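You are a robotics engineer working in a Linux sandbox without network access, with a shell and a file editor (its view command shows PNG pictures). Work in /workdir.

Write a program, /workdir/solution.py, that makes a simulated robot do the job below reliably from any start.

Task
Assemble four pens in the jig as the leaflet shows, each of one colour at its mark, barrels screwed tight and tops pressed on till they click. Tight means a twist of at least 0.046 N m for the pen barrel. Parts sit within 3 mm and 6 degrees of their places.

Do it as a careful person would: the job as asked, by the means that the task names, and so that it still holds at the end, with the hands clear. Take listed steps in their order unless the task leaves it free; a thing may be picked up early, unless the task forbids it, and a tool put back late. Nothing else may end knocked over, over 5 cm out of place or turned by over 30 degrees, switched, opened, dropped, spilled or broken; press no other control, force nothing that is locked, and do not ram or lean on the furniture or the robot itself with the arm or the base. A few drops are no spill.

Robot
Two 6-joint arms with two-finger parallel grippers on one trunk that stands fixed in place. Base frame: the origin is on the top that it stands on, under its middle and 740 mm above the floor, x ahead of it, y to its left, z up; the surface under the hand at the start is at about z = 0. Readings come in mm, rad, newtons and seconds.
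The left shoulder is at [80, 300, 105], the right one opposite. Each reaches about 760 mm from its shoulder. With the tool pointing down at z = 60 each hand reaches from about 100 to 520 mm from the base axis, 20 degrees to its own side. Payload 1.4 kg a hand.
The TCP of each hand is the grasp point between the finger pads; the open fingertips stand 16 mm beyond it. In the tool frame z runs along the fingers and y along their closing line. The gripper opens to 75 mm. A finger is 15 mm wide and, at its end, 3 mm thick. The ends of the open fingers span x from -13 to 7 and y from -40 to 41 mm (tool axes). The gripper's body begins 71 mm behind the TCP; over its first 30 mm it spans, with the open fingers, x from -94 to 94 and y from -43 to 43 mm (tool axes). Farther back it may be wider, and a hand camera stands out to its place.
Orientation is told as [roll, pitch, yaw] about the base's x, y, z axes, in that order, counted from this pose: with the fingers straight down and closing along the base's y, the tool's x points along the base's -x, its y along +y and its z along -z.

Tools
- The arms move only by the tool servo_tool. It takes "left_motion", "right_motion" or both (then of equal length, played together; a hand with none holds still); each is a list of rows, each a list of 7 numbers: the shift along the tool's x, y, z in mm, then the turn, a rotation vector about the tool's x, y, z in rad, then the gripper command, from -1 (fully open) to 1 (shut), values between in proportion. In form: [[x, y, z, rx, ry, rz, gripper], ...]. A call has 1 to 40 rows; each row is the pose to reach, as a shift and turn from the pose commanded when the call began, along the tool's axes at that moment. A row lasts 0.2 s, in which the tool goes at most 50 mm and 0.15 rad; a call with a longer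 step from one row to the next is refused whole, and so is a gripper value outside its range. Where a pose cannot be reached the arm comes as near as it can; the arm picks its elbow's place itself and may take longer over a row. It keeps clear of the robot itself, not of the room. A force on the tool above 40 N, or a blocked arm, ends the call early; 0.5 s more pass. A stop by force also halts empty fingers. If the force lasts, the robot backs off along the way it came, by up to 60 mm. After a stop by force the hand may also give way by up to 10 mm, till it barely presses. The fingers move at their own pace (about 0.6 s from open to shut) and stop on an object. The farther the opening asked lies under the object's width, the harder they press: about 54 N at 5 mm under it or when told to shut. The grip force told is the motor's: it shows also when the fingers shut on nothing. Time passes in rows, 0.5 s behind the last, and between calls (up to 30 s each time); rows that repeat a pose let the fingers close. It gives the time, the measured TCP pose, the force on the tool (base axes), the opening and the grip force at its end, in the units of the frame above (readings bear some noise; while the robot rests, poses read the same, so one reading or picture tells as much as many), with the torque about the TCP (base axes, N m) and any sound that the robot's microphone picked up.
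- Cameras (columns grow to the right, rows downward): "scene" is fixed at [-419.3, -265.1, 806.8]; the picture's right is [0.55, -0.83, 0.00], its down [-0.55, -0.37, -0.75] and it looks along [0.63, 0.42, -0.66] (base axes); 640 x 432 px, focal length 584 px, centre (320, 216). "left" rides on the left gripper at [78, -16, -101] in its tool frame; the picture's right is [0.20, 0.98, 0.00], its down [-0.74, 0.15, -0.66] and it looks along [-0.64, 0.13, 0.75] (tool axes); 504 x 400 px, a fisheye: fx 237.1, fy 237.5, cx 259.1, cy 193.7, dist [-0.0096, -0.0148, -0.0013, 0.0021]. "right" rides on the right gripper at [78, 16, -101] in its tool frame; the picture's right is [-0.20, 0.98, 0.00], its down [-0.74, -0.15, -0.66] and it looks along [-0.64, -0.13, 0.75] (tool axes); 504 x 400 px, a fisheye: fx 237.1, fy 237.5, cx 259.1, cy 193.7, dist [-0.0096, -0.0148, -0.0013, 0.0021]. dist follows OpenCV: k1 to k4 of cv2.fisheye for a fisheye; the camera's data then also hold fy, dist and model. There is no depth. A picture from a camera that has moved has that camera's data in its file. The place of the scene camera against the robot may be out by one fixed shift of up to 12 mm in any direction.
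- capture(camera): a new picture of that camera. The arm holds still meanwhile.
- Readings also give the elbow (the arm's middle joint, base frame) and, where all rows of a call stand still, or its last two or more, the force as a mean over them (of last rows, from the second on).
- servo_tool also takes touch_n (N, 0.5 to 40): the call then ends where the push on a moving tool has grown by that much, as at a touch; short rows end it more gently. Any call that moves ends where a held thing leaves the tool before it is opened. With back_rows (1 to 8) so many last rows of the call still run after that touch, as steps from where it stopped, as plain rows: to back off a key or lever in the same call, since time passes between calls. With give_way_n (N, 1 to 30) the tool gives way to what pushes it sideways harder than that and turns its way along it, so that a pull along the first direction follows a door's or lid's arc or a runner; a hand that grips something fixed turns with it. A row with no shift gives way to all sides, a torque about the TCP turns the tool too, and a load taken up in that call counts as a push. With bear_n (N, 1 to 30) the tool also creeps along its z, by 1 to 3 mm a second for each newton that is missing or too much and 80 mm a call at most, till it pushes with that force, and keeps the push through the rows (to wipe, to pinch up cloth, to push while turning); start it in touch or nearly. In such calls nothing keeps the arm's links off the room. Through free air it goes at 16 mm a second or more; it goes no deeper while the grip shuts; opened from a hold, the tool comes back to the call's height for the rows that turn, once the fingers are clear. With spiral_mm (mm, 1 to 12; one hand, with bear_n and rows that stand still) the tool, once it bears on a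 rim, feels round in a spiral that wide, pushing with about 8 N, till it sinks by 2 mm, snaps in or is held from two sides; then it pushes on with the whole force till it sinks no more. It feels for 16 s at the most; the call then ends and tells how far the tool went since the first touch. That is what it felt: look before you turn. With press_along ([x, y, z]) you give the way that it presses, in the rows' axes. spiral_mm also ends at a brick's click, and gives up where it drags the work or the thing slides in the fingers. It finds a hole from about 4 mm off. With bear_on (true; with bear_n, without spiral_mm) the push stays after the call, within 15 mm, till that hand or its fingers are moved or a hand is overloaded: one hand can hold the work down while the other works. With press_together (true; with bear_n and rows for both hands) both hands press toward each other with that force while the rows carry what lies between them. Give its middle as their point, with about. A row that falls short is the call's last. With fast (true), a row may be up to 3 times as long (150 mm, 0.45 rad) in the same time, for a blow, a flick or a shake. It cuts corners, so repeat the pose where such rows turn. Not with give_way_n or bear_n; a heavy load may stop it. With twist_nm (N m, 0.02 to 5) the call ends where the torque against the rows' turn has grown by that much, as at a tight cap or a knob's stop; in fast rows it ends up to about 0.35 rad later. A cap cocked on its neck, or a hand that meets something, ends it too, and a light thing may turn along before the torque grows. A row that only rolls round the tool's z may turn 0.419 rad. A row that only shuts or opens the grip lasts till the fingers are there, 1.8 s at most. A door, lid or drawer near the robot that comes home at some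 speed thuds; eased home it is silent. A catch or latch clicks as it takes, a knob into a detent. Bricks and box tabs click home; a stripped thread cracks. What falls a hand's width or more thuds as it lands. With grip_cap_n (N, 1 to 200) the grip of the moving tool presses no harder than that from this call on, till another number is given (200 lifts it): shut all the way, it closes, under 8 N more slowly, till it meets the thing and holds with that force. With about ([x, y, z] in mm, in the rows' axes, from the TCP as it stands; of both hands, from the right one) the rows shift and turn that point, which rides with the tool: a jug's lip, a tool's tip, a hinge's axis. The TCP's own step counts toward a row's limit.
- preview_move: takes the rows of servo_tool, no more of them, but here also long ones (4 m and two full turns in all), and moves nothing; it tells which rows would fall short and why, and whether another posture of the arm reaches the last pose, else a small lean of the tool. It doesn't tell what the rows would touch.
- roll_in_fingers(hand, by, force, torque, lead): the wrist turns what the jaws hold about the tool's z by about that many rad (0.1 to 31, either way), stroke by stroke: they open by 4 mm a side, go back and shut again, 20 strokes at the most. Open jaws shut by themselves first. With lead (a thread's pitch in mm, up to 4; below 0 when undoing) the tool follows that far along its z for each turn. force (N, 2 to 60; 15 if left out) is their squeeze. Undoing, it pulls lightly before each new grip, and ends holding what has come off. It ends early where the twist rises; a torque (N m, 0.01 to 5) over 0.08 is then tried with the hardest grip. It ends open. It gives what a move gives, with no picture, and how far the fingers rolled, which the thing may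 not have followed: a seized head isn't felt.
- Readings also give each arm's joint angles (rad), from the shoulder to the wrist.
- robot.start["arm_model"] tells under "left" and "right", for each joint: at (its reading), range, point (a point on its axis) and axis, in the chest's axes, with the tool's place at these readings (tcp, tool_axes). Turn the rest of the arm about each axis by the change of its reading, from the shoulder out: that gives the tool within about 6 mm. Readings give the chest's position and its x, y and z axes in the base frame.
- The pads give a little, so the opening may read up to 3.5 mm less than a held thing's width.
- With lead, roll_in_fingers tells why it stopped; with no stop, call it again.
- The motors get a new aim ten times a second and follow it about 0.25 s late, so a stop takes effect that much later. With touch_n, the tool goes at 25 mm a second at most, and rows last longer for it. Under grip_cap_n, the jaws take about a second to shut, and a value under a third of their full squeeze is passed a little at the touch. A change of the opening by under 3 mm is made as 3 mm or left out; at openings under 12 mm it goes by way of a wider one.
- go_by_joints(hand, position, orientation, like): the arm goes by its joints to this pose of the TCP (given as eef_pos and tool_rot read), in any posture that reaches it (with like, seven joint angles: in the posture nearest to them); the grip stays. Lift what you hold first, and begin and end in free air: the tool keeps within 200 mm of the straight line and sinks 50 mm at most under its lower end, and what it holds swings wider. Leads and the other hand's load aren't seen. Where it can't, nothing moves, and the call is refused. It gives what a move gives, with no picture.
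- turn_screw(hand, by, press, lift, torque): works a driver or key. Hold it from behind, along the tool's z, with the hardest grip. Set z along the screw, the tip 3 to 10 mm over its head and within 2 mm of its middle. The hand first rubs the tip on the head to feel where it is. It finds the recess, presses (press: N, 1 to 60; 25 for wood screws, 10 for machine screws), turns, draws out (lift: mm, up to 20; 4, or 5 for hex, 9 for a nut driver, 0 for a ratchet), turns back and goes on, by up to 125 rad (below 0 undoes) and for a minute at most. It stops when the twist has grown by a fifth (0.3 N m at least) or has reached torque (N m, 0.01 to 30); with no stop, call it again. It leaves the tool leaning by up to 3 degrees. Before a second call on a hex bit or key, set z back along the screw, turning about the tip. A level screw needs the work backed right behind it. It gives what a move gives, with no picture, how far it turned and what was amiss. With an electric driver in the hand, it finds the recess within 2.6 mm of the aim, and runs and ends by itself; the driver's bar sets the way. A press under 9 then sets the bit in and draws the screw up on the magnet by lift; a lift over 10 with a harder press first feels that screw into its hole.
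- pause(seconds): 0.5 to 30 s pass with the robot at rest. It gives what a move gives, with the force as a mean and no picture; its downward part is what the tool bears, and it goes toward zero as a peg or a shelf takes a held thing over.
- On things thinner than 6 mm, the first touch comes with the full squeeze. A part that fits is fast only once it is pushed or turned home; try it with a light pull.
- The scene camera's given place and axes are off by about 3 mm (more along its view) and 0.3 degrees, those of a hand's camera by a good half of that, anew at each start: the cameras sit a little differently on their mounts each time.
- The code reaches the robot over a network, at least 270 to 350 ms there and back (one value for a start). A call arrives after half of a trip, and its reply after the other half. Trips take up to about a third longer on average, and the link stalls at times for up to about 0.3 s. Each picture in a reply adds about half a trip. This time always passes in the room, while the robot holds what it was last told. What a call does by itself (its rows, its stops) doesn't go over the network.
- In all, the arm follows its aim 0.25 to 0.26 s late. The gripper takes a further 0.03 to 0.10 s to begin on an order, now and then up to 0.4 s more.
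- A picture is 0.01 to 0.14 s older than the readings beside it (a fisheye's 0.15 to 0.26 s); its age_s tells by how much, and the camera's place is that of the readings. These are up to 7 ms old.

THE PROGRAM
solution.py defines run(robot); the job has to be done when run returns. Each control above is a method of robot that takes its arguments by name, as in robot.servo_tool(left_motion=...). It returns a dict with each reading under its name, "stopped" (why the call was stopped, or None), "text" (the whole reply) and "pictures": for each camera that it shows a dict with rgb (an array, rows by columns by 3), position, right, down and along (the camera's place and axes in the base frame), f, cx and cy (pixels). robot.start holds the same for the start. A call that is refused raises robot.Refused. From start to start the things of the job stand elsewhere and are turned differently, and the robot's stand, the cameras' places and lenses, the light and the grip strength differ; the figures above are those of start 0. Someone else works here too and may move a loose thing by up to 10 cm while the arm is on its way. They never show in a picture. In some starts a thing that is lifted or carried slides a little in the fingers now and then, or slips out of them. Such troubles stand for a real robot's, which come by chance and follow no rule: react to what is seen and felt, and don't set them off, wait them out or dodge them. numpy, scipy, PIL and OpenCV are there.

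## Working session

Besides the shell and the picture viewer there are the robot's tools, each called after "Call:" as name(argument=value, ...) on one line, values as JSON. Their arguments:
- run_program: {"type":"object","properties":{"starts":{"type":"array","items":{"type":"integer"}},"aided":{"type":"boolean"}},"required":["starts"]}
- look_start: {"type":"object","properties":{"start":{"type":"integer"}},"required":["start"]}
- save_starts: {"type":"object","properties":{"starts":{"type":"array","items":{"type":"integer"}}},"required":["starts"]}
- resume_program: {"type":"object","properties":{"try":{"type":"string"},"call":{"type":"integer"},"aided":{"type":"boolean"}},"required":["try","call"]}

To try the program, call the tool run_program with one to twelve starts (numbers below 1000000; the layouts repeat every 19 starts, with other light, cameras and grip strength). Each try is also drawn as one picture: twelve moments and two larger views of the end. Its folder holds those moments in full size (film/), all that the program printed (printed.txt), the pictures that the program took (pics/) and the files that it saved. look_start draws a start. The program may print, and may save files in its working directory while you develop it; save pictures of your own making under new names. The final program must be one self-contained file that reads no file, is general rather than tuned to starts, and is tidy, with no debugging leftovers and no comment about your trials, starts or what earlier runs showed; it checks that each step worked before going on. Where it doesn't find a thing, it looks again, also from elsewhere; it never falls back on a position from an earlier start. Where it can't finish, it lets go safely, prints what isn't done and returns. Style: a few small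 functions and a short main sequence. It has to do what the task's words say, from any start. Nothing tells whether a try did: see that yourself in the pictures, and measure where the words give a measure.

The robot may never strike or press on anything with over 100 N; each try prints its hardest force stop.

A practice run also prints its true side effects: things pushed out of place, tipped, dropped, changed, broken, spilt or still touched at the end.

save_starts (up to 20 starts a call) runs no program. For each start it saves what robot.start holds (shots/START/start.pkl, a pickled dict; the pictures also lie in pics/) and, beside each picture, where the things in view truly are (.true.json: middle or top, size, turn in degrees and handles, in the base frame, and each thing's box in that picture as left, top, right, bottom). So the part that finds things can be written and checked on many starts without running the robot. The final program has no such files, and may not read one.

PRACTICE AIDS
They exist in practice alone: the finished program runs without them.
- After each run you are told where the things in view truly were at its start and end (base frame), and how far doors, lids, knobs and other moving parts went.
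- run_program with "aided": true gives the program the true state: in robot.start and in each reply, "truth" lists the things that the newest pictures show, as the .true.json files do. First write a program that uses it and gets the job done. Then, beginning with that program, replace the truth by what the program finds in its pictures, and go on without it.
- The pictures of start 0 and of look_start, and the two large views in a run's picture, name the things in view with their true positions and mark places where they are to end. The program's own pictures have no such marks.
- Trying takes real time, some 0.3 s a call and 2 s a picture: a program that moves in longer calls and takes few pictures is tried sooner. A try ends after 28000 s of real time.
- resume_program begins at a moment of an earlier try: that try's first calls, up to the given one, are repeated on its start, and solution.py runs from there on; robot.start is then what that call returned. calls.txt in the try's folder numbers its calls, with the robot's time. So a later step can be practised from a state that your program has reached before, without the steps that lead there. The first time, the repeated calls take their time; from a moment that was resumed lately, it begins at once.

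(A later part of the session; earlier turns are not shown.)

View /tmp/z.png

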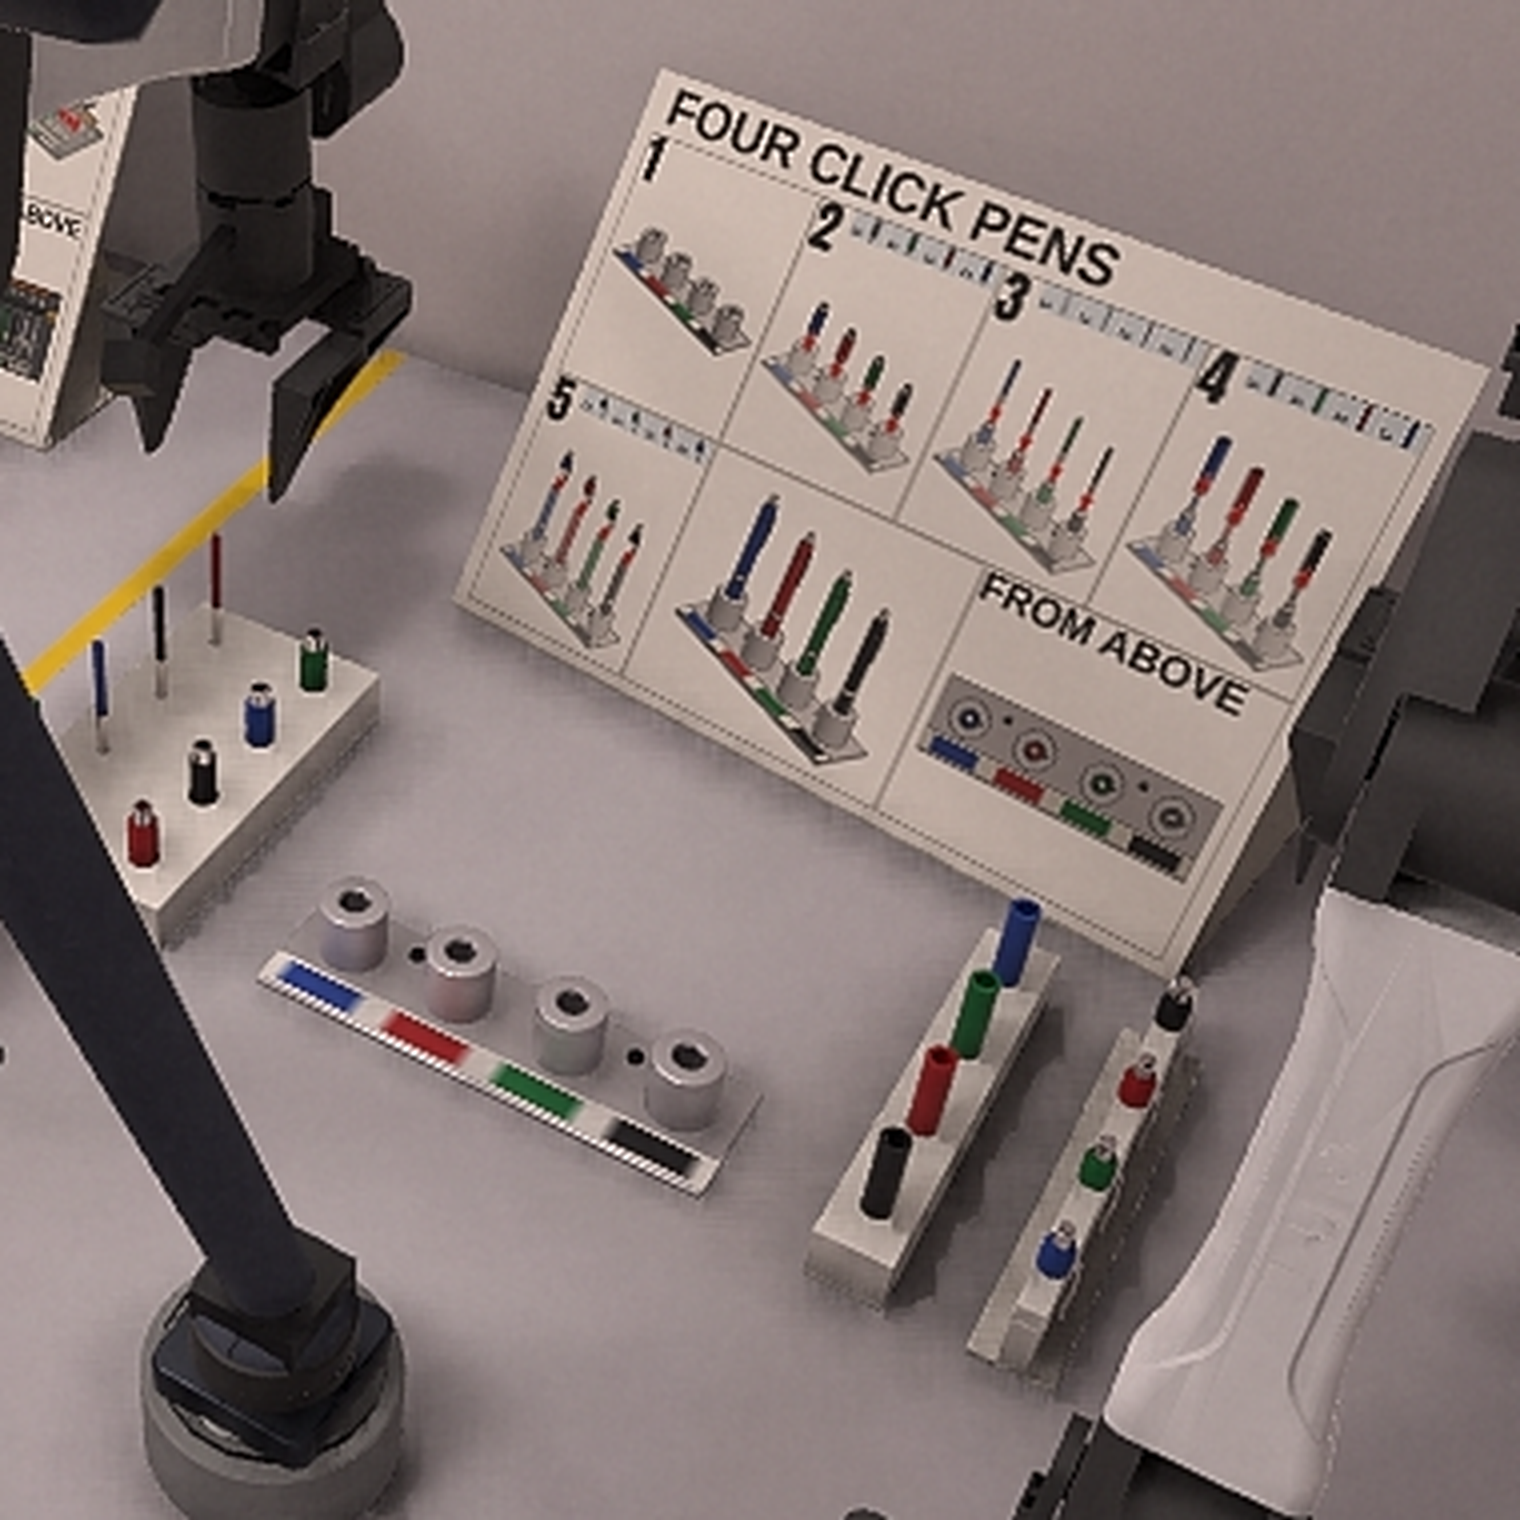

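View /tmp/m0.png

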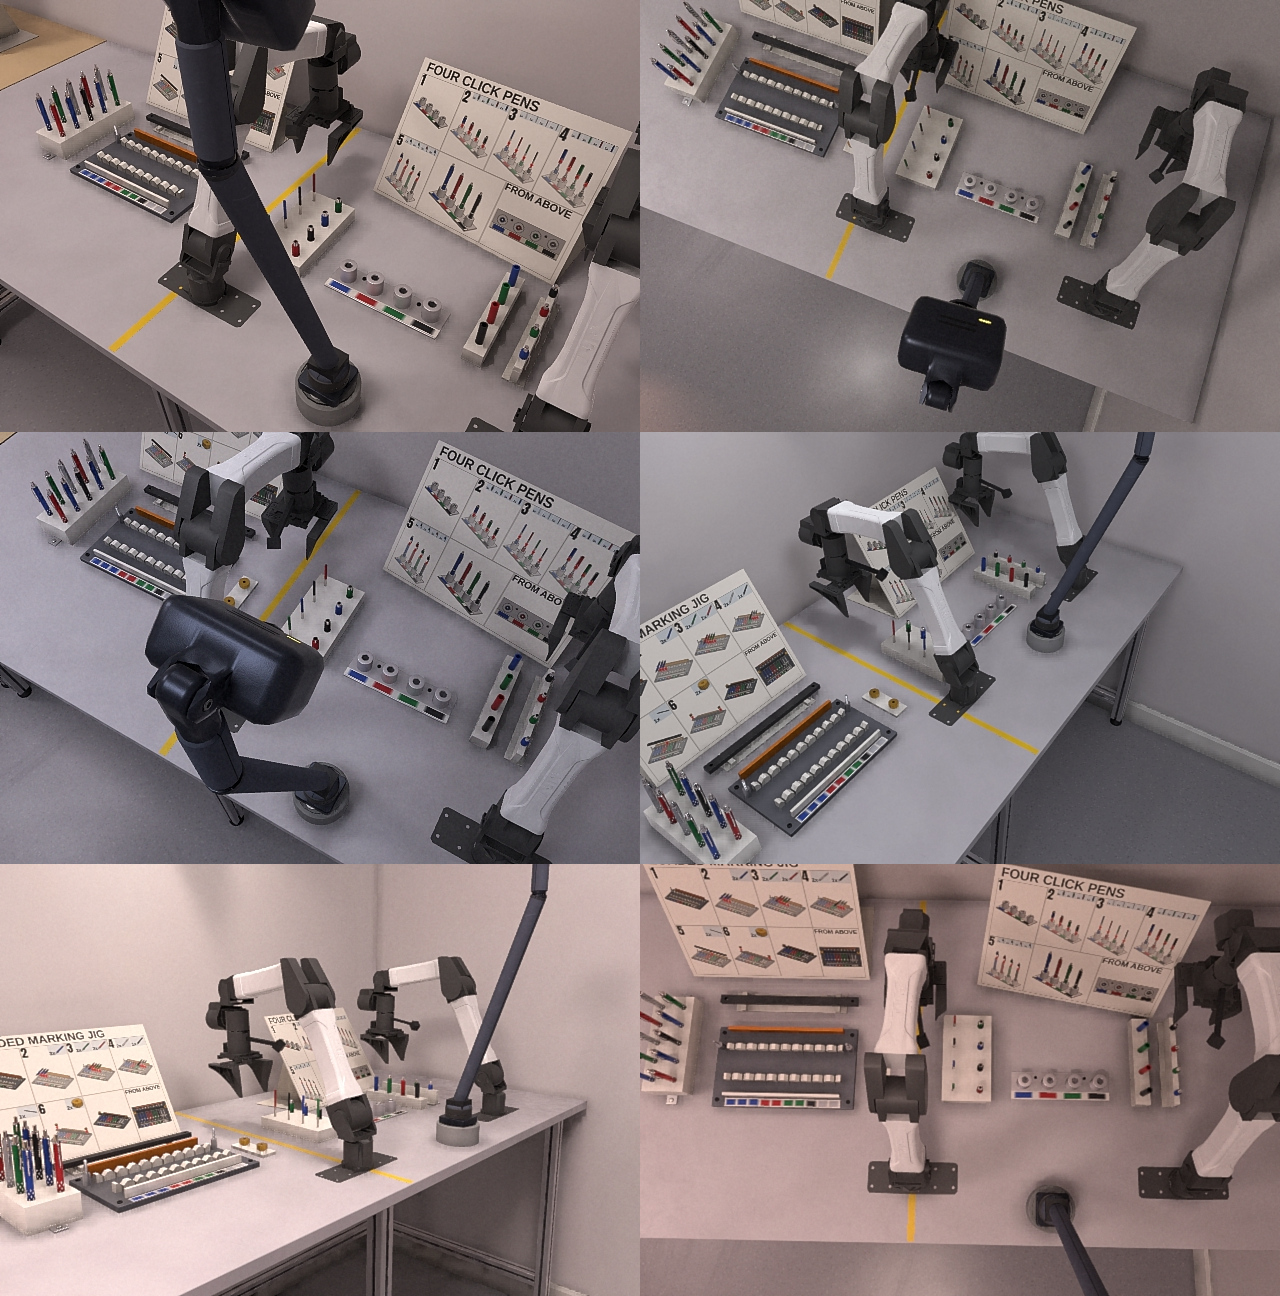

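View /tmp/m6.png

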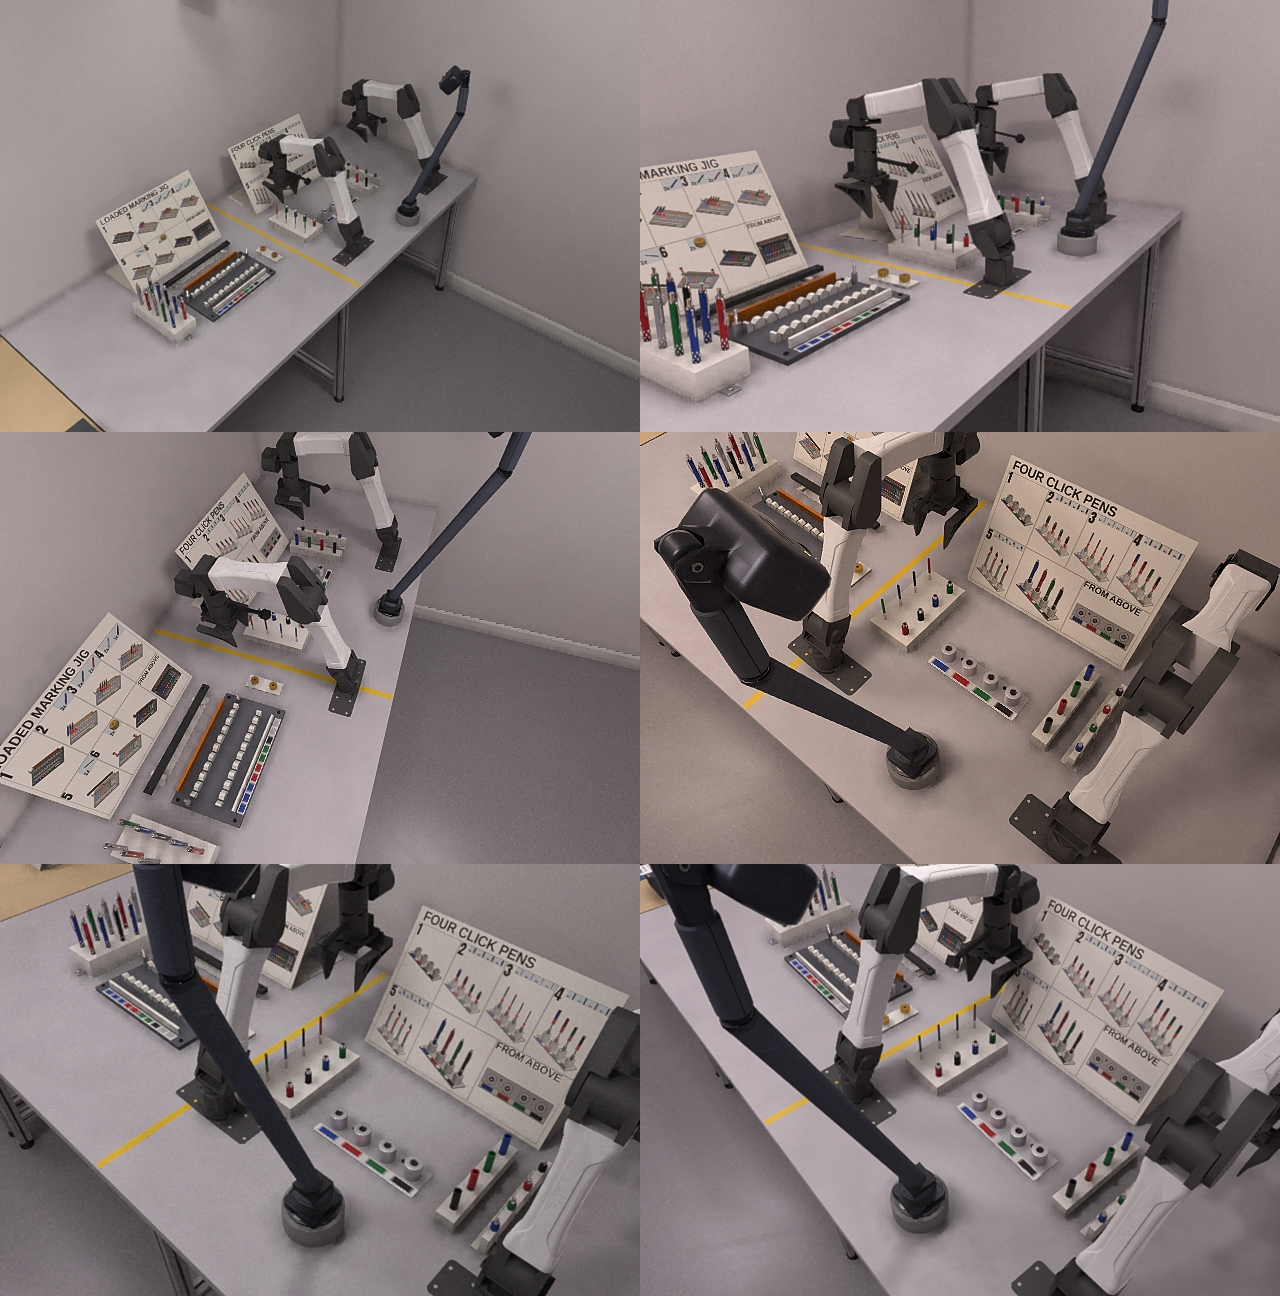

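View /tmp/m12.png

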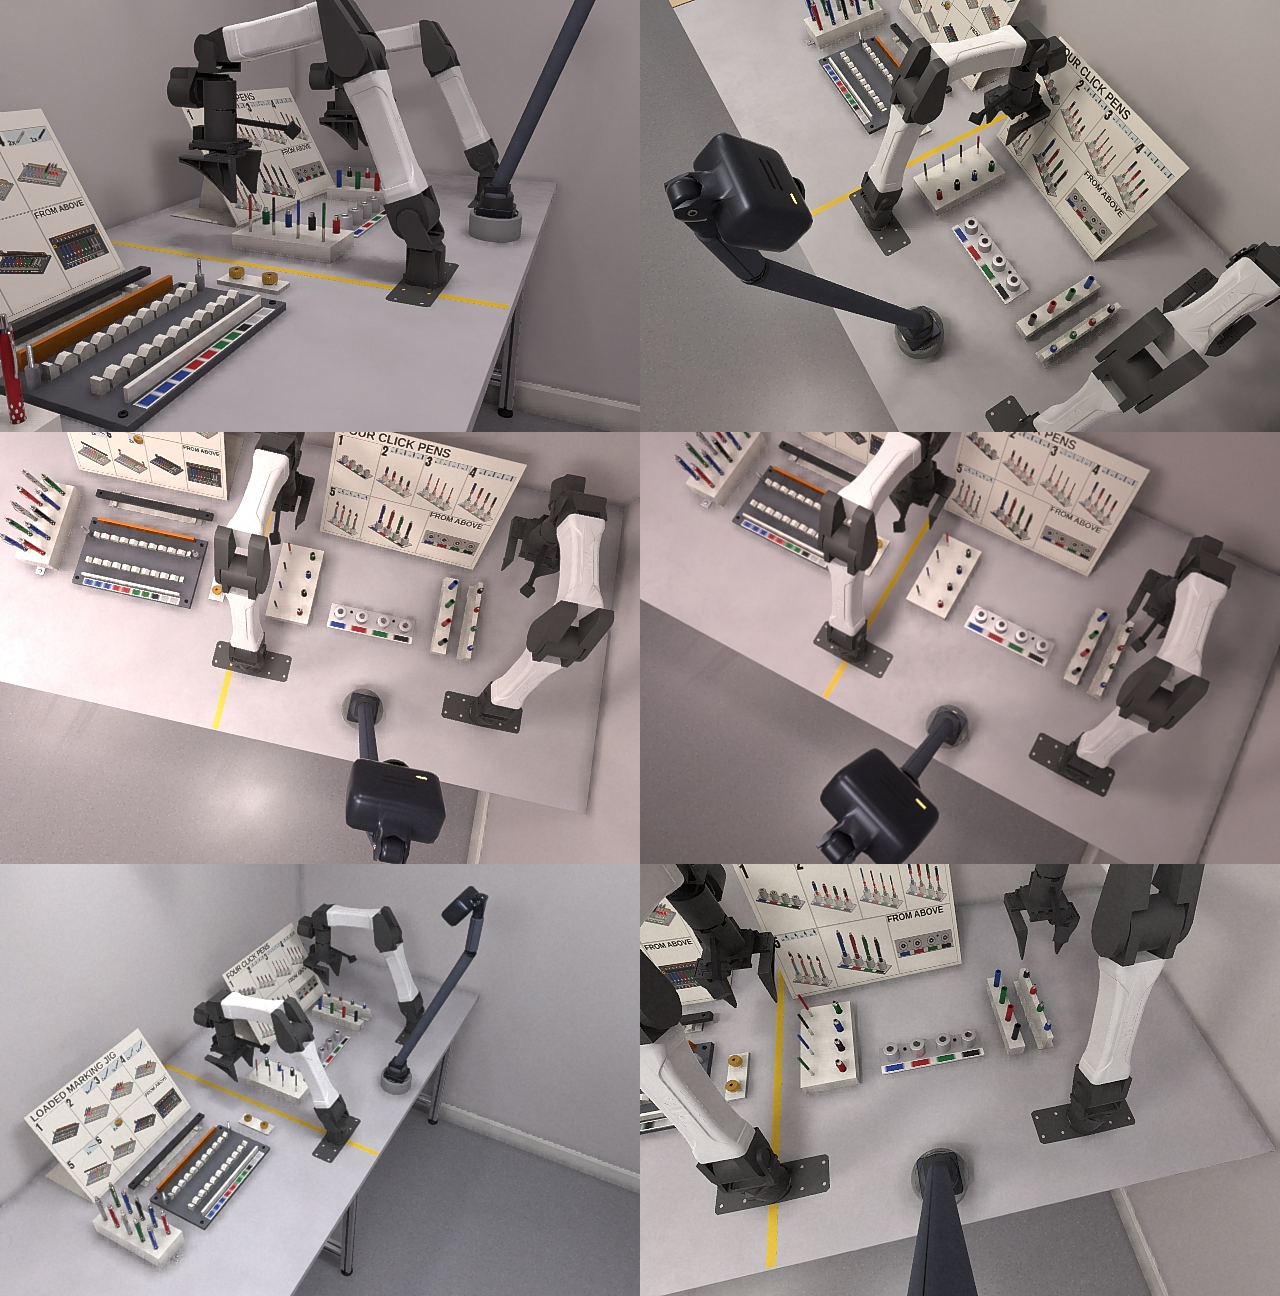

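Call:
look_start(start=17)

```text
time: 0.0
left_eef_pos: [398.1, 294.5, 117.4]
left_tool_rot: [-0.011, 0.002, 0.005]
left_wrist_force: [0.7, 0.4, -0.7]
left_ft_torque: [-0.02, 0.0, 0.02]
left_grip_width: 75.0
left_gripper_force: 0.2
left_joint angles: [0.01, 0.433, 0.0, 1.328, 1.384, 1.56, 0.014]
left_elbow: [191.0, 299.0, 345.0]
right_eef_pos: [397.8, -294.5, 125.1]
right_tool_rot: [0.01, 0.01, -0.005]
right_wrist_force: [-0.3, -0.3, -0.6]
right_ft_torque: [0.0, 0.01, -0.03]
right_grip_width: 75.0
right_gripper_force: 0.0
right_joint angles: [0.009, 0.442, 0.0, 1.285, 1.426, 1.56, 0.014]
right_elbow: [193.0, -298.9, 344.0]
chest position: [-0.1, -0.0, 104.9]
chest axes: [[1.0, 0.0, 0.0], [0.0, 1.0, 0.0], [0.0, 0.0, 1.0]]
head pan, tilt: [-0.213, 1.114]
pictures: runs/002_start17/pics/000_scene.png, runs/002_start17/pics/000_right.png, runs/002_start17/pics/000_left.png
```

View /workdir/runs/002_start17/pics/000_scene.png

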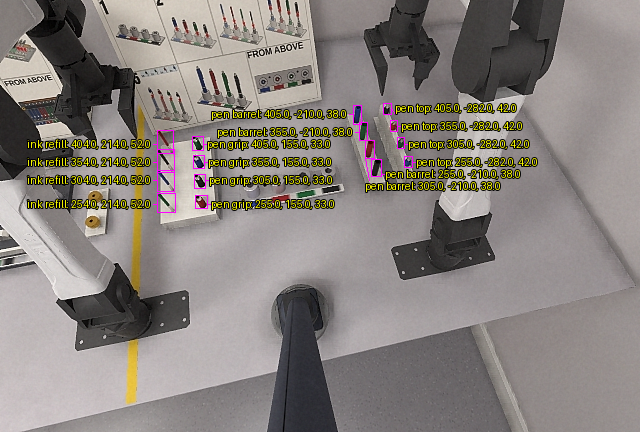

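```bash
cd /workdir; ls -R runs | head -30; cat shots/0/pics/000_left.true.json; echo; cat shots/0/pics/000_right.true.json; echo; python3 -c "
import pickle,json,numpy as np
from PIL import Image
ims=[]
for s in range(19):
    d=pickle.load(open(f'shots/{s}/start.pkl','rb'))
    print(s,[ (k,v['rgb'].shape,v['f'],v.get('fy'),v['cx'],v['cy'],v.get('dist'),v.get('model')) for k,v in d['pictures'].items()], [k for k in d if 'head' in k])
    ims.append(np.hstack([np.array(Image.fromarray(d['pictures'][h]['rgb']).resize((378,300))) for h in ('left','right')]))
ims.append(ims[0]*0)
Image.fromarray(np.vstack([np.hstack(ims[i:i+2]) for i in range(0,10,2)])).save('/tmp/a.png')
Image.fromarray(np.vstack([np.hstack(ims[i:i+2]) for i in range(10,20,2)])).save('/tmp/b.png')
"
```

```text
runs:
002_start17

runs/002_start17:
pics

runs/002_start17/pics:
000_left.json
000_left.png
000_right.json
000_right.png
000_scene.json
000_scene.png
{"time_s": 0.0, "things": [{"name": "pen grip", "centre": [305.0, 205.0, 33.0], "size": [13.0, 15.0, 60.0], "yaw": -90.0, "tilt": 0, "foot_top_z": [3.0, 63.0], "box": [135, -21, 182, 12]}, {"name": "ink refill", "centre": [254.0, 264.0, 52.0], "size": [6.0, 6.0, 98.0], "yaw": -90.0, "tilt": 1, "foot_top_z": [3.0, 101.0], "box": [254, -67, 265, -53]}, {"name": "pen grip", "centre": [205.0, 205.0, 33.0], "size": [13.0, 15.0, 60.0], "yaw": -80.0, "tilt": 0, "foot_top_z": [3.0, 63.0]}, {"name": "ink refill", "centre": [354.0, 264.0, 52.0], "size": [6.0, 6.0, 98.0], "yaw": -90.0, "tilt": 1, "foot_top_z": [3.0, 101.0], "box": [212, 56, 239, 90]}, {"name": "pen grip", "centre": [355.0, 205.0, 33.0], "size": [13.0, 15.0, 60.0], "yaw": -70.0, "tilt": 0, "foot_top_z": [3.0, 63.0], "box": [135, 43, 172, 73]}, {"name": "pen grip", "centre": [255.0, 205.0, 33.0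], "size": [13.0, 15.0, 60.0], "yaw": -60.0, "tilt": 0, "foot_top_z": [3.0, 63.0], "box": [163, -60, 188, -48]}, {"name": "ink refill", "centre": [304.0, 264.0, 52.0], "size": [6.0, 6.0, 98.0], "yaw": -90.0, "tilt": 1, "foot_top_z": [3.0, 101.0], "box": [226, -18, 252, 4]}, {"name": "pen barrel", "centre": [355.0, -160.0, 38.0], "size": [14.0, 14.0, 70.0], "yaw": -90.0, "tilt": 0, "foot_top_z": [3.0, 73.0]}, {"name": "pen top", "centre": [205.0, -232.0, 42.0], "size": [17.0, 13.0, 54.0], "yaw": -90.0, "tilt": 0, "foot_top_z": [15.0, 69.0]}, {"name": "pen barrel", "centre": [255.0, -160.0, 38.0], "size": [14.0, 14.0, 70.0], "yaw": -90.0, "tilt": 0, "foot_top_z": [3.0, 73.0]}, {"name": "pen top", "centre": [305.0, -232.0, 42.0], "size": [17.0, 13.0, 54.0], "yaw": -90.0, "tilt": 0, "foot_top_z": [15.0, 69.0]}, {"name": "pen barrel", "centre": [305.0, -160.0, 38.0], "size": [14.0, 14.0, 70.0], "yaw": -90.0, "tilt": 0, "foot_top_z": [3.0, 73.0]}, {"name": "pen top", "centre": [255.0, -232.0, 42.0], "size": [17.0, 13.0, 54.0], "yaw": -90.0, "tilt": 0, "foot_top_z": [15.0, 69.0]}, {"name": "pen barrel", "centre": [205.0, -160.0, 38.0], "size": [14.0, 14.0, 70.0], "yaw": -90.0, "tilt": 0, "foot_top_z": [3.0, 73.0]}, {"name": "pen top", "centre": [355.0, -232.0, 42.0], "size": [17.0, 13.0, 54.0], "yaw": -90.0, "tilt": 0, "foot_top_z": [15.0, 69.0]}, {"name": "large thumb nut", "centre": [280.0, 430.0, 16.0], "size": [25.0, 25.0, 15.0], "yaw": 90.0, "tilt": 0, "foot_top_z": [8.0, 23.0], "box": [411, 21, 452, 64]}]}
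{"time_s": 0.0, "things": [{"name": "pen grip", "centre": [305.0, 205.0, 33.0], "size": [13.0, 15.0, 60.0], "yaw": -90.0, "tilt": 0, "foot_top_z": [3.0, 63.0]}, {"name": "ink refill", "centre": [254.0, 264.0, 52.0], "size": [6.0, 6.0, 98.0], "yaw": -90.0, "tilt": 1, "foot_top_z": [3.0, 101.0]}, {"name": "pen grip", "centre": [205.0, 205.0, 33.0], "size": [13.0, 15.0, 60.0], "yaw": -80.0, "tilt": 0, "foot_top_z": [3.0, 63.0]}, {"name": "ink refill", "centre": [354.0, 264.0, 52.0], "size": [6.0, 6.0, 98.0], "yaw": -90.0, "tilt": 1, "foot_top_z": [3.0, 101.0]}, {"name": "pen grip", "centre": [355.0, 205.0, 33.0], "size": [13.0, 15.0, 60.0], "yaw": -70.0, "tilt": 0, "foot_top_z": [3.0, 63.0]}, {"name": "pen grip", "centre": [255.0, 205.0, 33.0], "size": [13.0, 15.0, 60.0], "yaw": -60.0, "tilt": 0, "foot_top_z": [3.0, 63.0]}, {"name": "ink refill", "centre": [304.0, 264.0, 52.0], "size": [6.0, 6.0, 98.0], "yaw": -90.0, "tilt": 1, "foot_top_z": [3.0, 101.0]}, {"name": "pen barrel", "centre": [355.0, -160.0, 38.0], "size": [14.0, 14.0, 70.0], "yaw": -90.0, "tilt": 0, "foot_top_z": [3.0, 73.0], "box": [387, 45, 434, 77]}, {"name": "pen top", "centre": [205.0, -232.0, 42.0], "size": [17.0, 13.0, 54.0], "yaw": -90.0, "tilt": 0, "foot_top_z": [15.0, 69.0]}, {"name": "pen barrel", "centre": [255.0, -160.0, 38.0], "size": [14.0, 14.0, 70.0], "yaw": -90.0, "tilt": 0, "foot_top_z": [3.0, 73.0], "box": [369, -50, 393, -36]}, {"name": "pen top", "centre": [305.0, -232.0, 42.0], "size": [17.0, 13.0, 54.0], "yaw": -90.0, "tilt": 0, "foot_top_z": [15.0, 69.0], "box": [294, -11, 332, 11]}, {"name": "pen barrel", "centre": [305.0, -160.0, 38.0], "size": [14.0, 14.0, 70.0], "yaw": -90.0, "tilt": 0, "foot_top_z": [3.0, 73.0], "box": [372, -23, 438, 27]}, {"name": "pen top", "centre": [255.0, -232.0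, 42.0], "size": [17.0, 13.0, 54.0], "yaw": -90.0, "tilt": 0, "foot_top_z": [15.0, 69.0], "box": [278, -66, 319, -39]}, {"name": "pen barrel", "centre": [205.0, -160.0, 38.0], "size": [14.0, 14.0, 70.0], "yaw": -90.0, "tilt": 0, "foot_top_z": [3.0, 73.0]}, {"name": "pen top", "centre": [355.0, -232.0, 42.0], "size": [17.0, 13.0, 54.0], "yaw": -90.0, "tilt": 0, "foot_top_z": [15.0, 69.0], "box": [307, 51, 342, 74]}, {"name": "large thumb nut", "centre": [280.0, 430.0, 16.0], "size": [25.0, 25.0, 15.0], "yaw": 90.0, "tilt": 0, "foot_top_z": [8.0, 23.0]}]}
0 [('scene', (432, 640, 3), 584.1, None, 320.0, 216.0, None, None), ('right', (400, 504, 3), 237.1, 237.5, 259.1, 193.7, array([-0.0096, -0.0148, -0.0013,  0.0021]), 'fisheye'), ('left', (400, 504, 3), 237.1, 237.5, 259.1, 193.7, array([-0.0096, -0.0148, -0.0013,  0.0021]), 'fisheye')] []
1 [('scene', (432, 640, 3), 454.8, None, 320.0, 216.0, None, None), ('right', (400, 504, 3), 237.1, 237.5, 259.1, 193.7, array([-0.0096, -0.0148, -0.0013,  0.0021]), 'fisheye'), ('left', (400, 504, 3), 237.1, 237.5, 259.1, 193.7, array([-0.0096, -0.0148, -0.0013,  0.0021]), 'fisheye')] []
2 [('scene', (432, 640, 3), 538.9, None, 320.0, 216.0, None, None), ('right', (400, 504, 3), 237.1, 237.5, 259.1, 193.7, array([-0.0096, -0.0148, -0.0013,  0.0021]), 'fisheye'), ('left', (400, 504, 3), 237.1, 237.5, 259.1, 193.7, array([-0.0096, -0.0148, -0.0013,  0.0021]), 'fisheye')] []
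3 [('scene', (432, 640, 3), 593.5, None, 320.0, 216.0, None, None), ('right', (400, 504, 3), 237.1, 237.5, 259.1, 193.7, array([-0.0096, -0.0148, -0.0013,  0.0021]), 'fisheye'), ('left', (400, 504, 3), 237.1, 237.5, 259.1, 193.7, array([-0.0096, -0.0148, -0.0013,  0.0021]), 'fisheye')] []
4 [('scene', (432, 640, 3), 593.5, None, 320.0, 216.0, None, None), ('right', (400, 504, 3), 237.1, 237.5, 259.1, 193.7, array([-0.0096, -0.0148, -0.0013,  0.0021]), 'fisheye'), ('left', (400, 504, 3), 237.1, 237.5, 259.1, 193.7, array([-0.0096, -0.0148, -0.0013,  0.0021]), 'fisheye')] []
5 [('scene', (432, 640, 3), 516.7, None, 320.0, 216.0, None, None), ('right', (400, 504, 3), 237.1, 237.5, 259.1, 193.7, array([-0.0096, -0.0148, -0.0013,  0.0021]), 'fisheye'), ('left', (400, 504, 3), 237.1, 237.5, 259.1, 193.7, array([-0.0096, -0.0148, -0.0013,  0.0021]), 'fisheye')] []
6 [('scene', (432, 640, 3), 593.5, None, 320.0, 216.0, None, None), ('right', (400, 504, 3), 237.1, 237.5, 259.1, 193.7, array([-0.0096, -0.0148, -0.0013,  0.0021]), 'fisheye'), ('left', (400, 504, 3), 237.1, 237.5, 259.1, 193.7, array([-0.0096, -0.0148, -0.0013,  0.0021]), 'fisheye')] []
7 [('scene', (432, 640, 3), 593.5, None, 320.0, 216.0, None, None), ('right', (400, 504, 3), 237.1, 237.5, 259.1, 193.7, array([-0.0096, -0.0148, -0.0013,  0.0021]), 'fisheye'), ('left', (400, 504, 3), 237.1, 237.5, 259.1, 193.7, array([-0.0096, -0.0148, -0.0013,  0.0021]), 'fisheye')] []
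8 [('scene', (432, 640, 3), 359.8, None, 320.0, 216.0, None, None), ('right', (400, 504, 3), 237.1, 237.5, 259.1, 193.7, array([-0.0096, -0.0148, -0.0013,  0.0021]), 'fisheye'), ('left', (400, 504, 3), 237.1, 237.5, 259.1, 193.7, array([-0.0096, -0.0148, -0.0013,  0.0021]), 'fisheye')] []
9 [('scene', (432, 640, 3), 519.6, None, 320.0, 216.0, None, None), ('right', (400, 504, 3), 237.1, 237.5, 259.1, 193.7, array([-0.0096, -0.0148, -0.0013,  0.0021]), 'fisheye'), ('left', (400, 504, 3), 237.1, 237.5, 259.1, 193.7, array([-0.0096, -0.0148, -0.0013,  0.0021]), 'fisheye')] []
10 [('scene', (432, 640, 3), 593.5, None, 320.0, 216.0, None, None), ('right', (400, 504, 3), 237.1, 237.5, 259.1, 193.7, array([-0.0096, -0.0148, -0.0013,  0.0021]), 'fisheye'), ('left', (400, 504, 3), 237.1, 237.5, 259.1, 193.7, array([-0.0096, -0.0148, -0.0013,  0.0021]), 'fisheye')] []
11 [('scene', (432, 640, 3), 539.9, None, 320.0, 216.0, None, None), ('right', (400, 504, 3), 237.1, 237.5, 259.1, 193.7, array([-0.0096, -0.0148, -0.0013,  0.0021]), 'fisheye'), ('left', (400, 504, 3), 237.1, 237.5, 259.1, 193.7, array([-0.0096, -0.0148, -0.0013,  0.0021]), 'fisheye')] []
12 [('scene', (432, 640, 3), 593.5, None, 320.0, 216.0, None, None), ('right', (400, 504, 3), 237.1, 237.5, 259.1, 193.7, array([-0.0096, -0.0148, -0.0013,  0.0021]), 'fisheye'), ('left', (400, 504, 3), 237.1, 237.5, 259.1, 193.7, array([-0.0096, -0.0148, -0.0013,  0.0021]), 'fisheye')] []
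13 [('scene', (432, 640, 3), 491.9, None, 320.0, 216.0, None, None), ('right', (400, 504, 3), 237.1, 237.5, 259.1, 193.7, array([-0.0096, -0.0148, -0.0013,  0.0021]), 'fisheye'), ('left', (400, 504, 3), 237.1, 237.5, 259.1, 193.7, array([-0.0096, -0.0148, -0.0013,  0.0021]), 'fisheye')] []
14 [('scene', (432, 640, 3), 460.7, None, 320.0, 216.0, None, None), ('right', (400, 504, 3), 237.1, 237.5, 259.1, 193.7, array([-0.0096, -0.0148, -0.0013,  0.0021]), 'fisheye'), ('left', (400, 504, 3), 237.1, 237.5, 259.1, 193.7, array([-0.0096, -0.0148, -0.0013,  0.0021]), 'fisheye')] []
15 [('scene', (432, 640, 3), 462.6, None, 320.0, 216.0, None, None), ('right', (400, 504, 3), 237.1, 237.5, 259.1, 193.7, array([-0.0096, -0.0148, -0.0013,  0.0021]), 'fisheye'), ('left', (400, 504, 3), 237.1, 237.5, 259.1, 193.7, array([-0.0096, -0.0148, -0.0013,  0.0021]), 'fisheye')] []
16 [('scene', (432, 640, 3), 593.5, None, 320.0, 216.0, None, None), ('right', (400, 504, 3), 237.1, 237.5, 259.1, 193.7, array([-0.0096, -0.0148, -0.0013,  0.0021]), 'fisheye'), ('left', (400, 504, 3), 237.1, 237.5, 259.1, 193.7, array([-0.0096, -0.0148, -0.0013,  0.0021]), 'fisheye')] []
17 [('scene', (432, 640, 3), 323.1, None, 320.0, 216.0, None, None), ('right', (400, 504, 3), 237.1, 237.5, 259.1, 193.7, array([-0.0096, -0.0148, -0.0013,  0.0021]), 'fisheye'), ('left', (400, 504, 3), 237.1, 237.5, 259.1, 193.7, array([-0.0096, -0.0148, -0.0013,  0.0021]), 'fisheye')] ['head pan, tilt']
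18 [('scene', (432, 640, 3), 508.1, None, 320.0, 216.0, None, None), ('right', (400, 504, 3), 237.1, 237.5, 259.1, 193.7, array([-0.0096, -0.0148, -0.0013,  0.0021]), 'fisheye'), ('left', (400, 504, 3), 237.1, 237.5, 259.1, 193.7, array([-0.0096, -0.0148, -0.0013,  0.0021]), 'fisheye')] []
```

View /tmp/a.png

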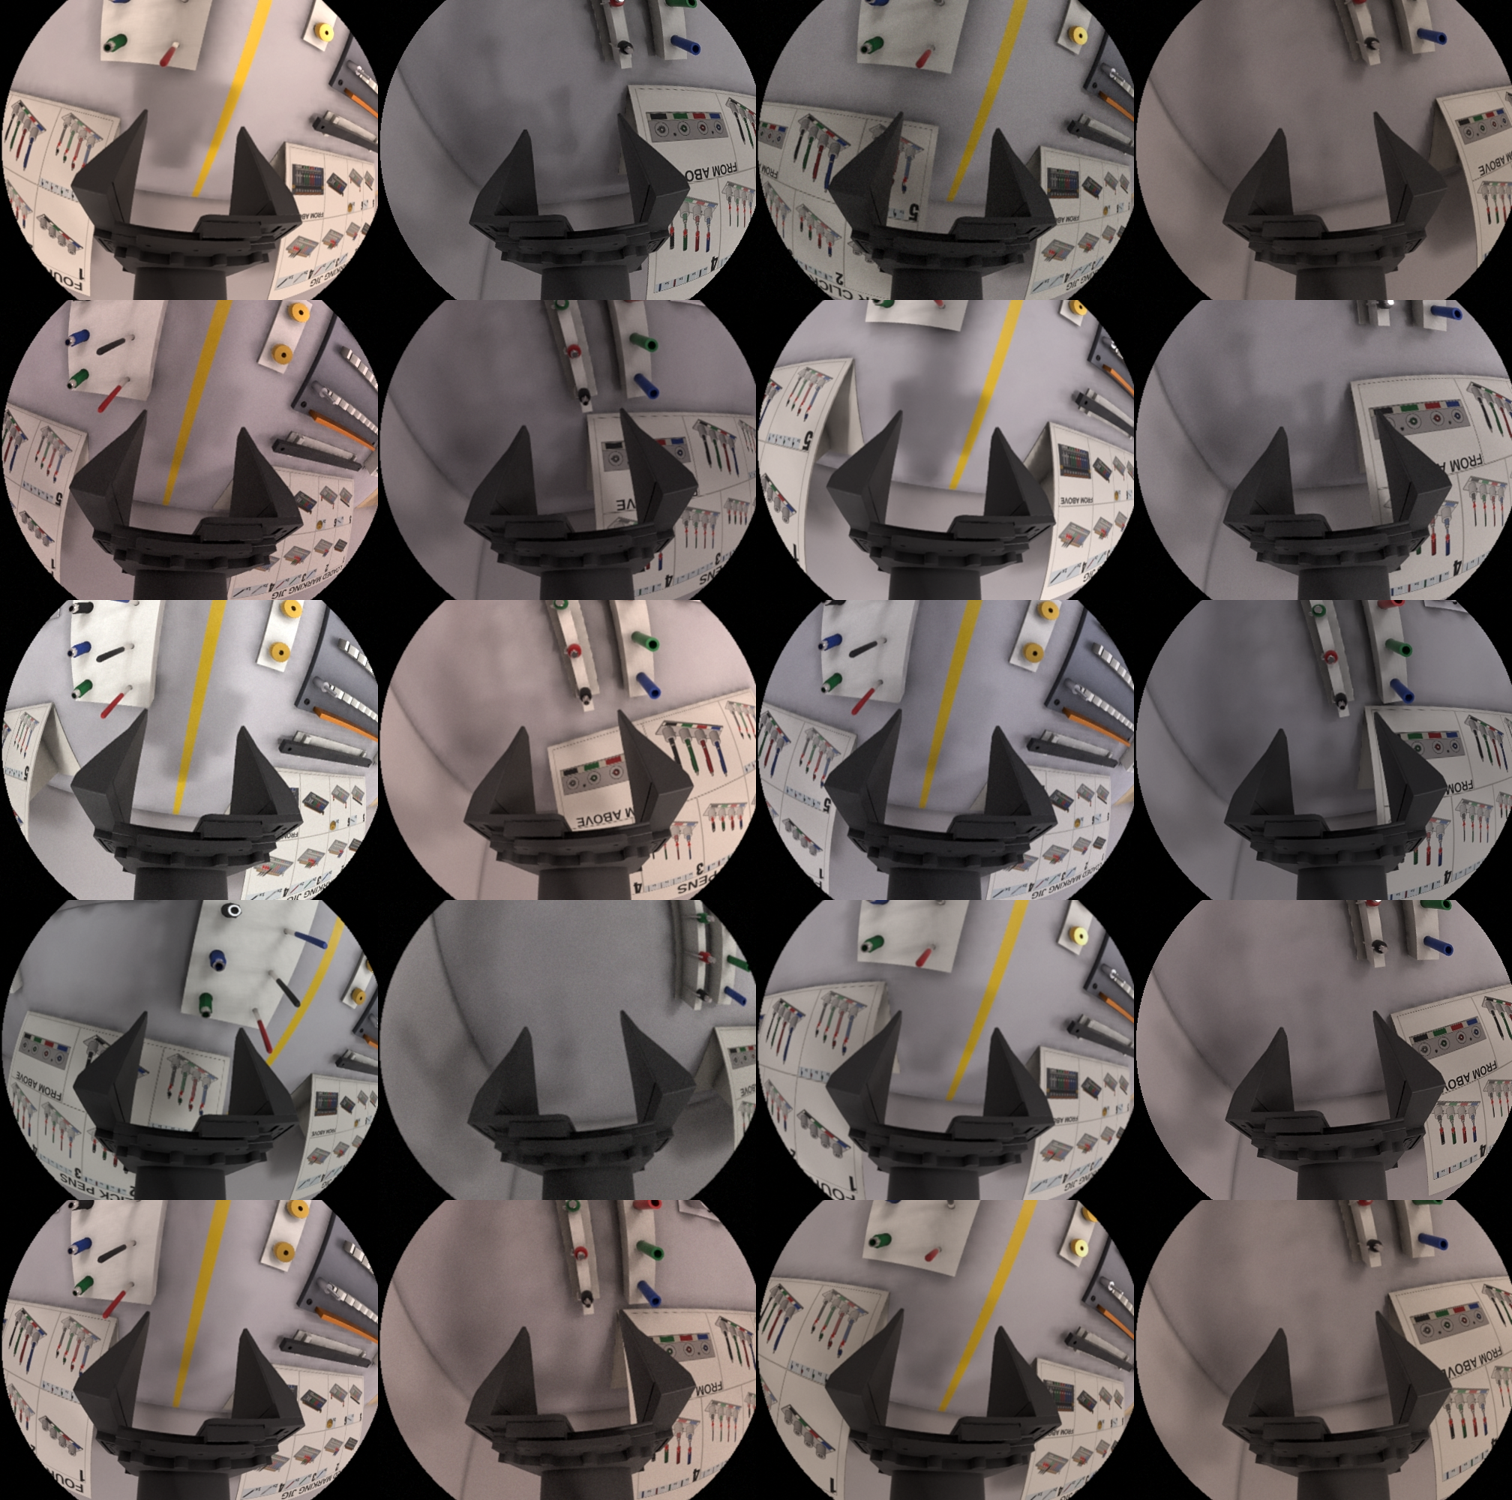

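```bash
mkdir -p /workdir/dev; cd /workdir/dev; cat > kin.py <<'E'
import numpy as np, pickle, cv2
from scipy.spatial.transform import Rotation as Rot
R0=np.diag([-1.,1,-1])
def rv(v): return cv2.Rodrigues(np.asarray(v,float))[0]
def fk(m,q,chest=(0,0,105)):
    p=np.array(m['tcp'],float);R=np.array(m['tool_axes']).T
    for i in (6,5,4,3,1,0):
        Q=rv(np.array(m['axis'][i])*(q[i]-m['at'][i]));c=np.array(m['point'][i])
        p=Q@(p-c)+c;R=Q@R
    return p+chest,R
def ik(m,p,R):
    from scipy.optimize import least_squares
    I=[0,1,3,4,5,6]
    def f(x):
        q=np.zeros(7);q[I]=x;a,b=fk(m,q)
        return np.r_[a-p,200*Rot.from_matrix(b@R.T).as_rotvec()]
    x=least_squares(f,np.array(m['at'])[I]).x
    return x
def pose(head,tilt): return rv([0,0,head])@rv([0,-tilt,0])@R0
if __name__=='__main__':
    d=pickle.load(open('../shots/0/start.pkl','rb'));m=d['arm_model']['right']
    for tilt in (0,10,15,20,30):
        print('tilt',tilt)
        for z in (50,100,150,180,210,250):
            print(z,[round(float(ik(m,np.array([60+r,-300,z]),pose(0,np.radians(tilt)))[3]),2) for r in (120,160,200,250,300,350,400,450,500,550)])
    def back(c,u,v,z):
        d=np.array(c['along'])+np.array(c['right'])*(u-c['cx'])/c['f']+np.array(c['down'])*(v-c['cy'])/c['f']
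        return c['position']+d*(z-c['position'][2])/d[2]
    c=d['pictures']['scene']
    for u,v in ((354,903),(461,952),(571,1003),(689,1057)): print(back(c,260+u/4,40+v/4,35))
    for u,v in ((455,603),(1165,975)): print(back(c,260+u/4,40+v/4,0))
    for u,v in ((314,635),(260,688),(203,745),(143,805)): print(back(c,260+u/4,40+v/4,63))
E
python3 kin.py
cd ..; python3 -c "
import pickle,json,numpy as np,cv2
from PIL import Image
ims=[]
for s in range(19):
    d=pickle.load(open(f'shots/{s}/start.pkl','rb'));c=d['pictures']['scene']
    t=json.load(open(f'shots/{s}/pics/000_scene.true.json'))['things']
    b=min(x['centre'] for x in t if x['name']=='pen barrel');o=np.array([b[0]-205,b[1]+160,0])
    X,Y=np.meshgrid(np.arange(520,120,-1.6),np.arange(330,-300,-1.6),indexing='ij')
    P=np.stack([X,Y,0*X+5],-1)+o-c['position']
    z=P@c['along'];u=P@c['right']/z*c['f']+c['cx'];v=P@c['down']/z*c['f']+c['cy']
    im=cv2.remap(c['rgb'],u.astype('f'),v.astype('f'),cv2.INTER_CUBIC)
    cv2.putText(im,str(s),(5,20),0,.7,(255,0,0),2)
    cv2.line(im,(0,200),(393,200),(255,255,0),1);cv2.line(im,(206,0),(206,250),(255,255,0),1)
    ims.append(im)
ims.append(ims[0]*0)
Image.fromarray(np.vstack([np.hstack(ims[i:i+4]) for i in range(0,20,4)])).save('/tmp/a.png')
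"
```

```text
tilt 0
50 [1.1, 1.04, 1.02, 1.02, 1.07, 1.14, 1.27, 1.53, 1.59, 1.46]
100 [1.31, 1.25, 1.22, 1.22, 1.26, 1.33, 1.48, 1.77, 1.64, 1.5]
150 [1.5, 1.45, 1.42, 1.42, 1.46, 1.55, 1.78, 1.81, 1.67, 1.53]
180 [1.61, 1.56, 1.54, 1.54, 1.59, 1.7, 1.95, 1.82, 1.69, 1.55]
210 [1.72, 1.68, 1.66, 1.67, 1.73, 1.9, 1.96, 1.83, 1.7, 1.55]
250 [1.88, 1.84, 1.83, 1.86, 1.97, 2.1, 1.97, 1.84, 1.7, 1.56]
tilt 10
50 [1.04, 0.94, 0.89, 0.86, 0.87, 0.92, 1.0, 1.14, 1.53, 1.39]
100 [1.24, 1.15, 1.1, 1.06, 1.06, 1.11, 1.19, 1.36, 1.57, 1.44]
150 [1.42, 1.35, 1.29, 1.26, 1.26, 1.31, 1.41, 1.74, 1.61, 1.47]
180 [1.53, 1.46, 1.41, 1.38, 1.39, 1.44, 1.58, 1.76, 1.62, 1.48]
210 [1.63, 1.57, 1.52, 1.5, 1.52, 1.59, 1.9, 1.76, 1.63, 1.49]
250 [1.78, 1.72, 1.69, 1.68, 1.72, 1.88, 1.9, 1.77, 1.63, 1.49]
tilt 15
50 [1.02, 0.9, 0.82, 0.77, 0.77, 0.8, 0.87, 0.98, 1.18, 1.36]
100 [1.21, 1.11, 1.03, 0.98, 0.97, 0.99, 1.06, 1.18, 1.54, 1.4]
150 [1.38, 1.29, 1.23, 1.18, 1.17, 1.19, 1.27, 1.44, 1.57, 1.43]
180 [1.48, 1.4, 1.34, 1.3, 1.29, 1.32, 1.41, 1.72, 1.59, 1.45]
210 [1.58, 1.51, 1.45, 1.42, 1.41, 1.46, 1.59, 1.73, 1.6, 1.45]
250 [1.72, 1.66, 1.61, 1.59, 1.6, 1.69, 1.87, 1.74, 1.6, 1.45]
tilt 20
50 [1.0, 0.86, 0.76, 0.69, 0.67, 0.68, 0.74, 0.83, 0.98, 1.33]
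100 [1.18, 1.06, 0.97, 0.9, 0.87, 0.88, 0.93, 1.02, 1.2, 1.37]
150 [1.34, 1.24, 1.16, 1.1, 1.07, 1.08, 1.13, 1.24, 1.54, 1.4]
180 [1.44, 1.35, 1.27, 1.21, 1.19, 1.2, 1.26, 1.42, 1.56, 1.41]
210 [1.53, 1.45, 1.38, 1.33, 1.31, 1.33, 1.41, 1.7, 1.56, 1.42]
250 [1.67, 1.59, 1.54, 1.49, 1.49, 1.53, 1.73, 1.7, 1.56, 1.42]
tilt 30
50 [0.99, 0.79, 0.64, 0.52, 0.46, 0.45, 0.48, 0.54, 0.64, 0.8]
100 [1.13, 0.98, 0.85, 0.74, 0.67, 0.65, 0.67, 0.73, 0.83, 1.03]
150 [1.27, 1.14, 1.03, 0.93, 0.87, 0.85, 0.87, 0.93, 1.05, 1.34]
180 [1.35, 1.23, 1.14, 1.05, 0.99, 0.97, 0.99, 1.06, 1.22, 1.35]
210 [1.43, 1.33, 1.24, 1.16, 1.11, 1.09, 1.12, 1.2, 1.5, 1.35]
250 [1.55, 1.46, 1.38, 1.31, 1.27, 1.27, 1.32, 1.49, 1.5, 1.36]
[226.20232133 101.45719221  35.        ]
[226.87114482  45.87265457  35.        ]
[227.20712055  -9.02414388  35.        ]
[227.90877991 -65.15806371  35.        ]
[480.64944198 190.97707526   0.        ]
[ 4.23700484e+02 -2.18067495e+02 -1.13686838e-13]
[349.27640522 201.34856623  63.        ]
[300.5954072  201.66251547  63.        ]
[251.27121834 201.55894053  63.        ]
[202.17035582 201.45583455  63.        ]
```

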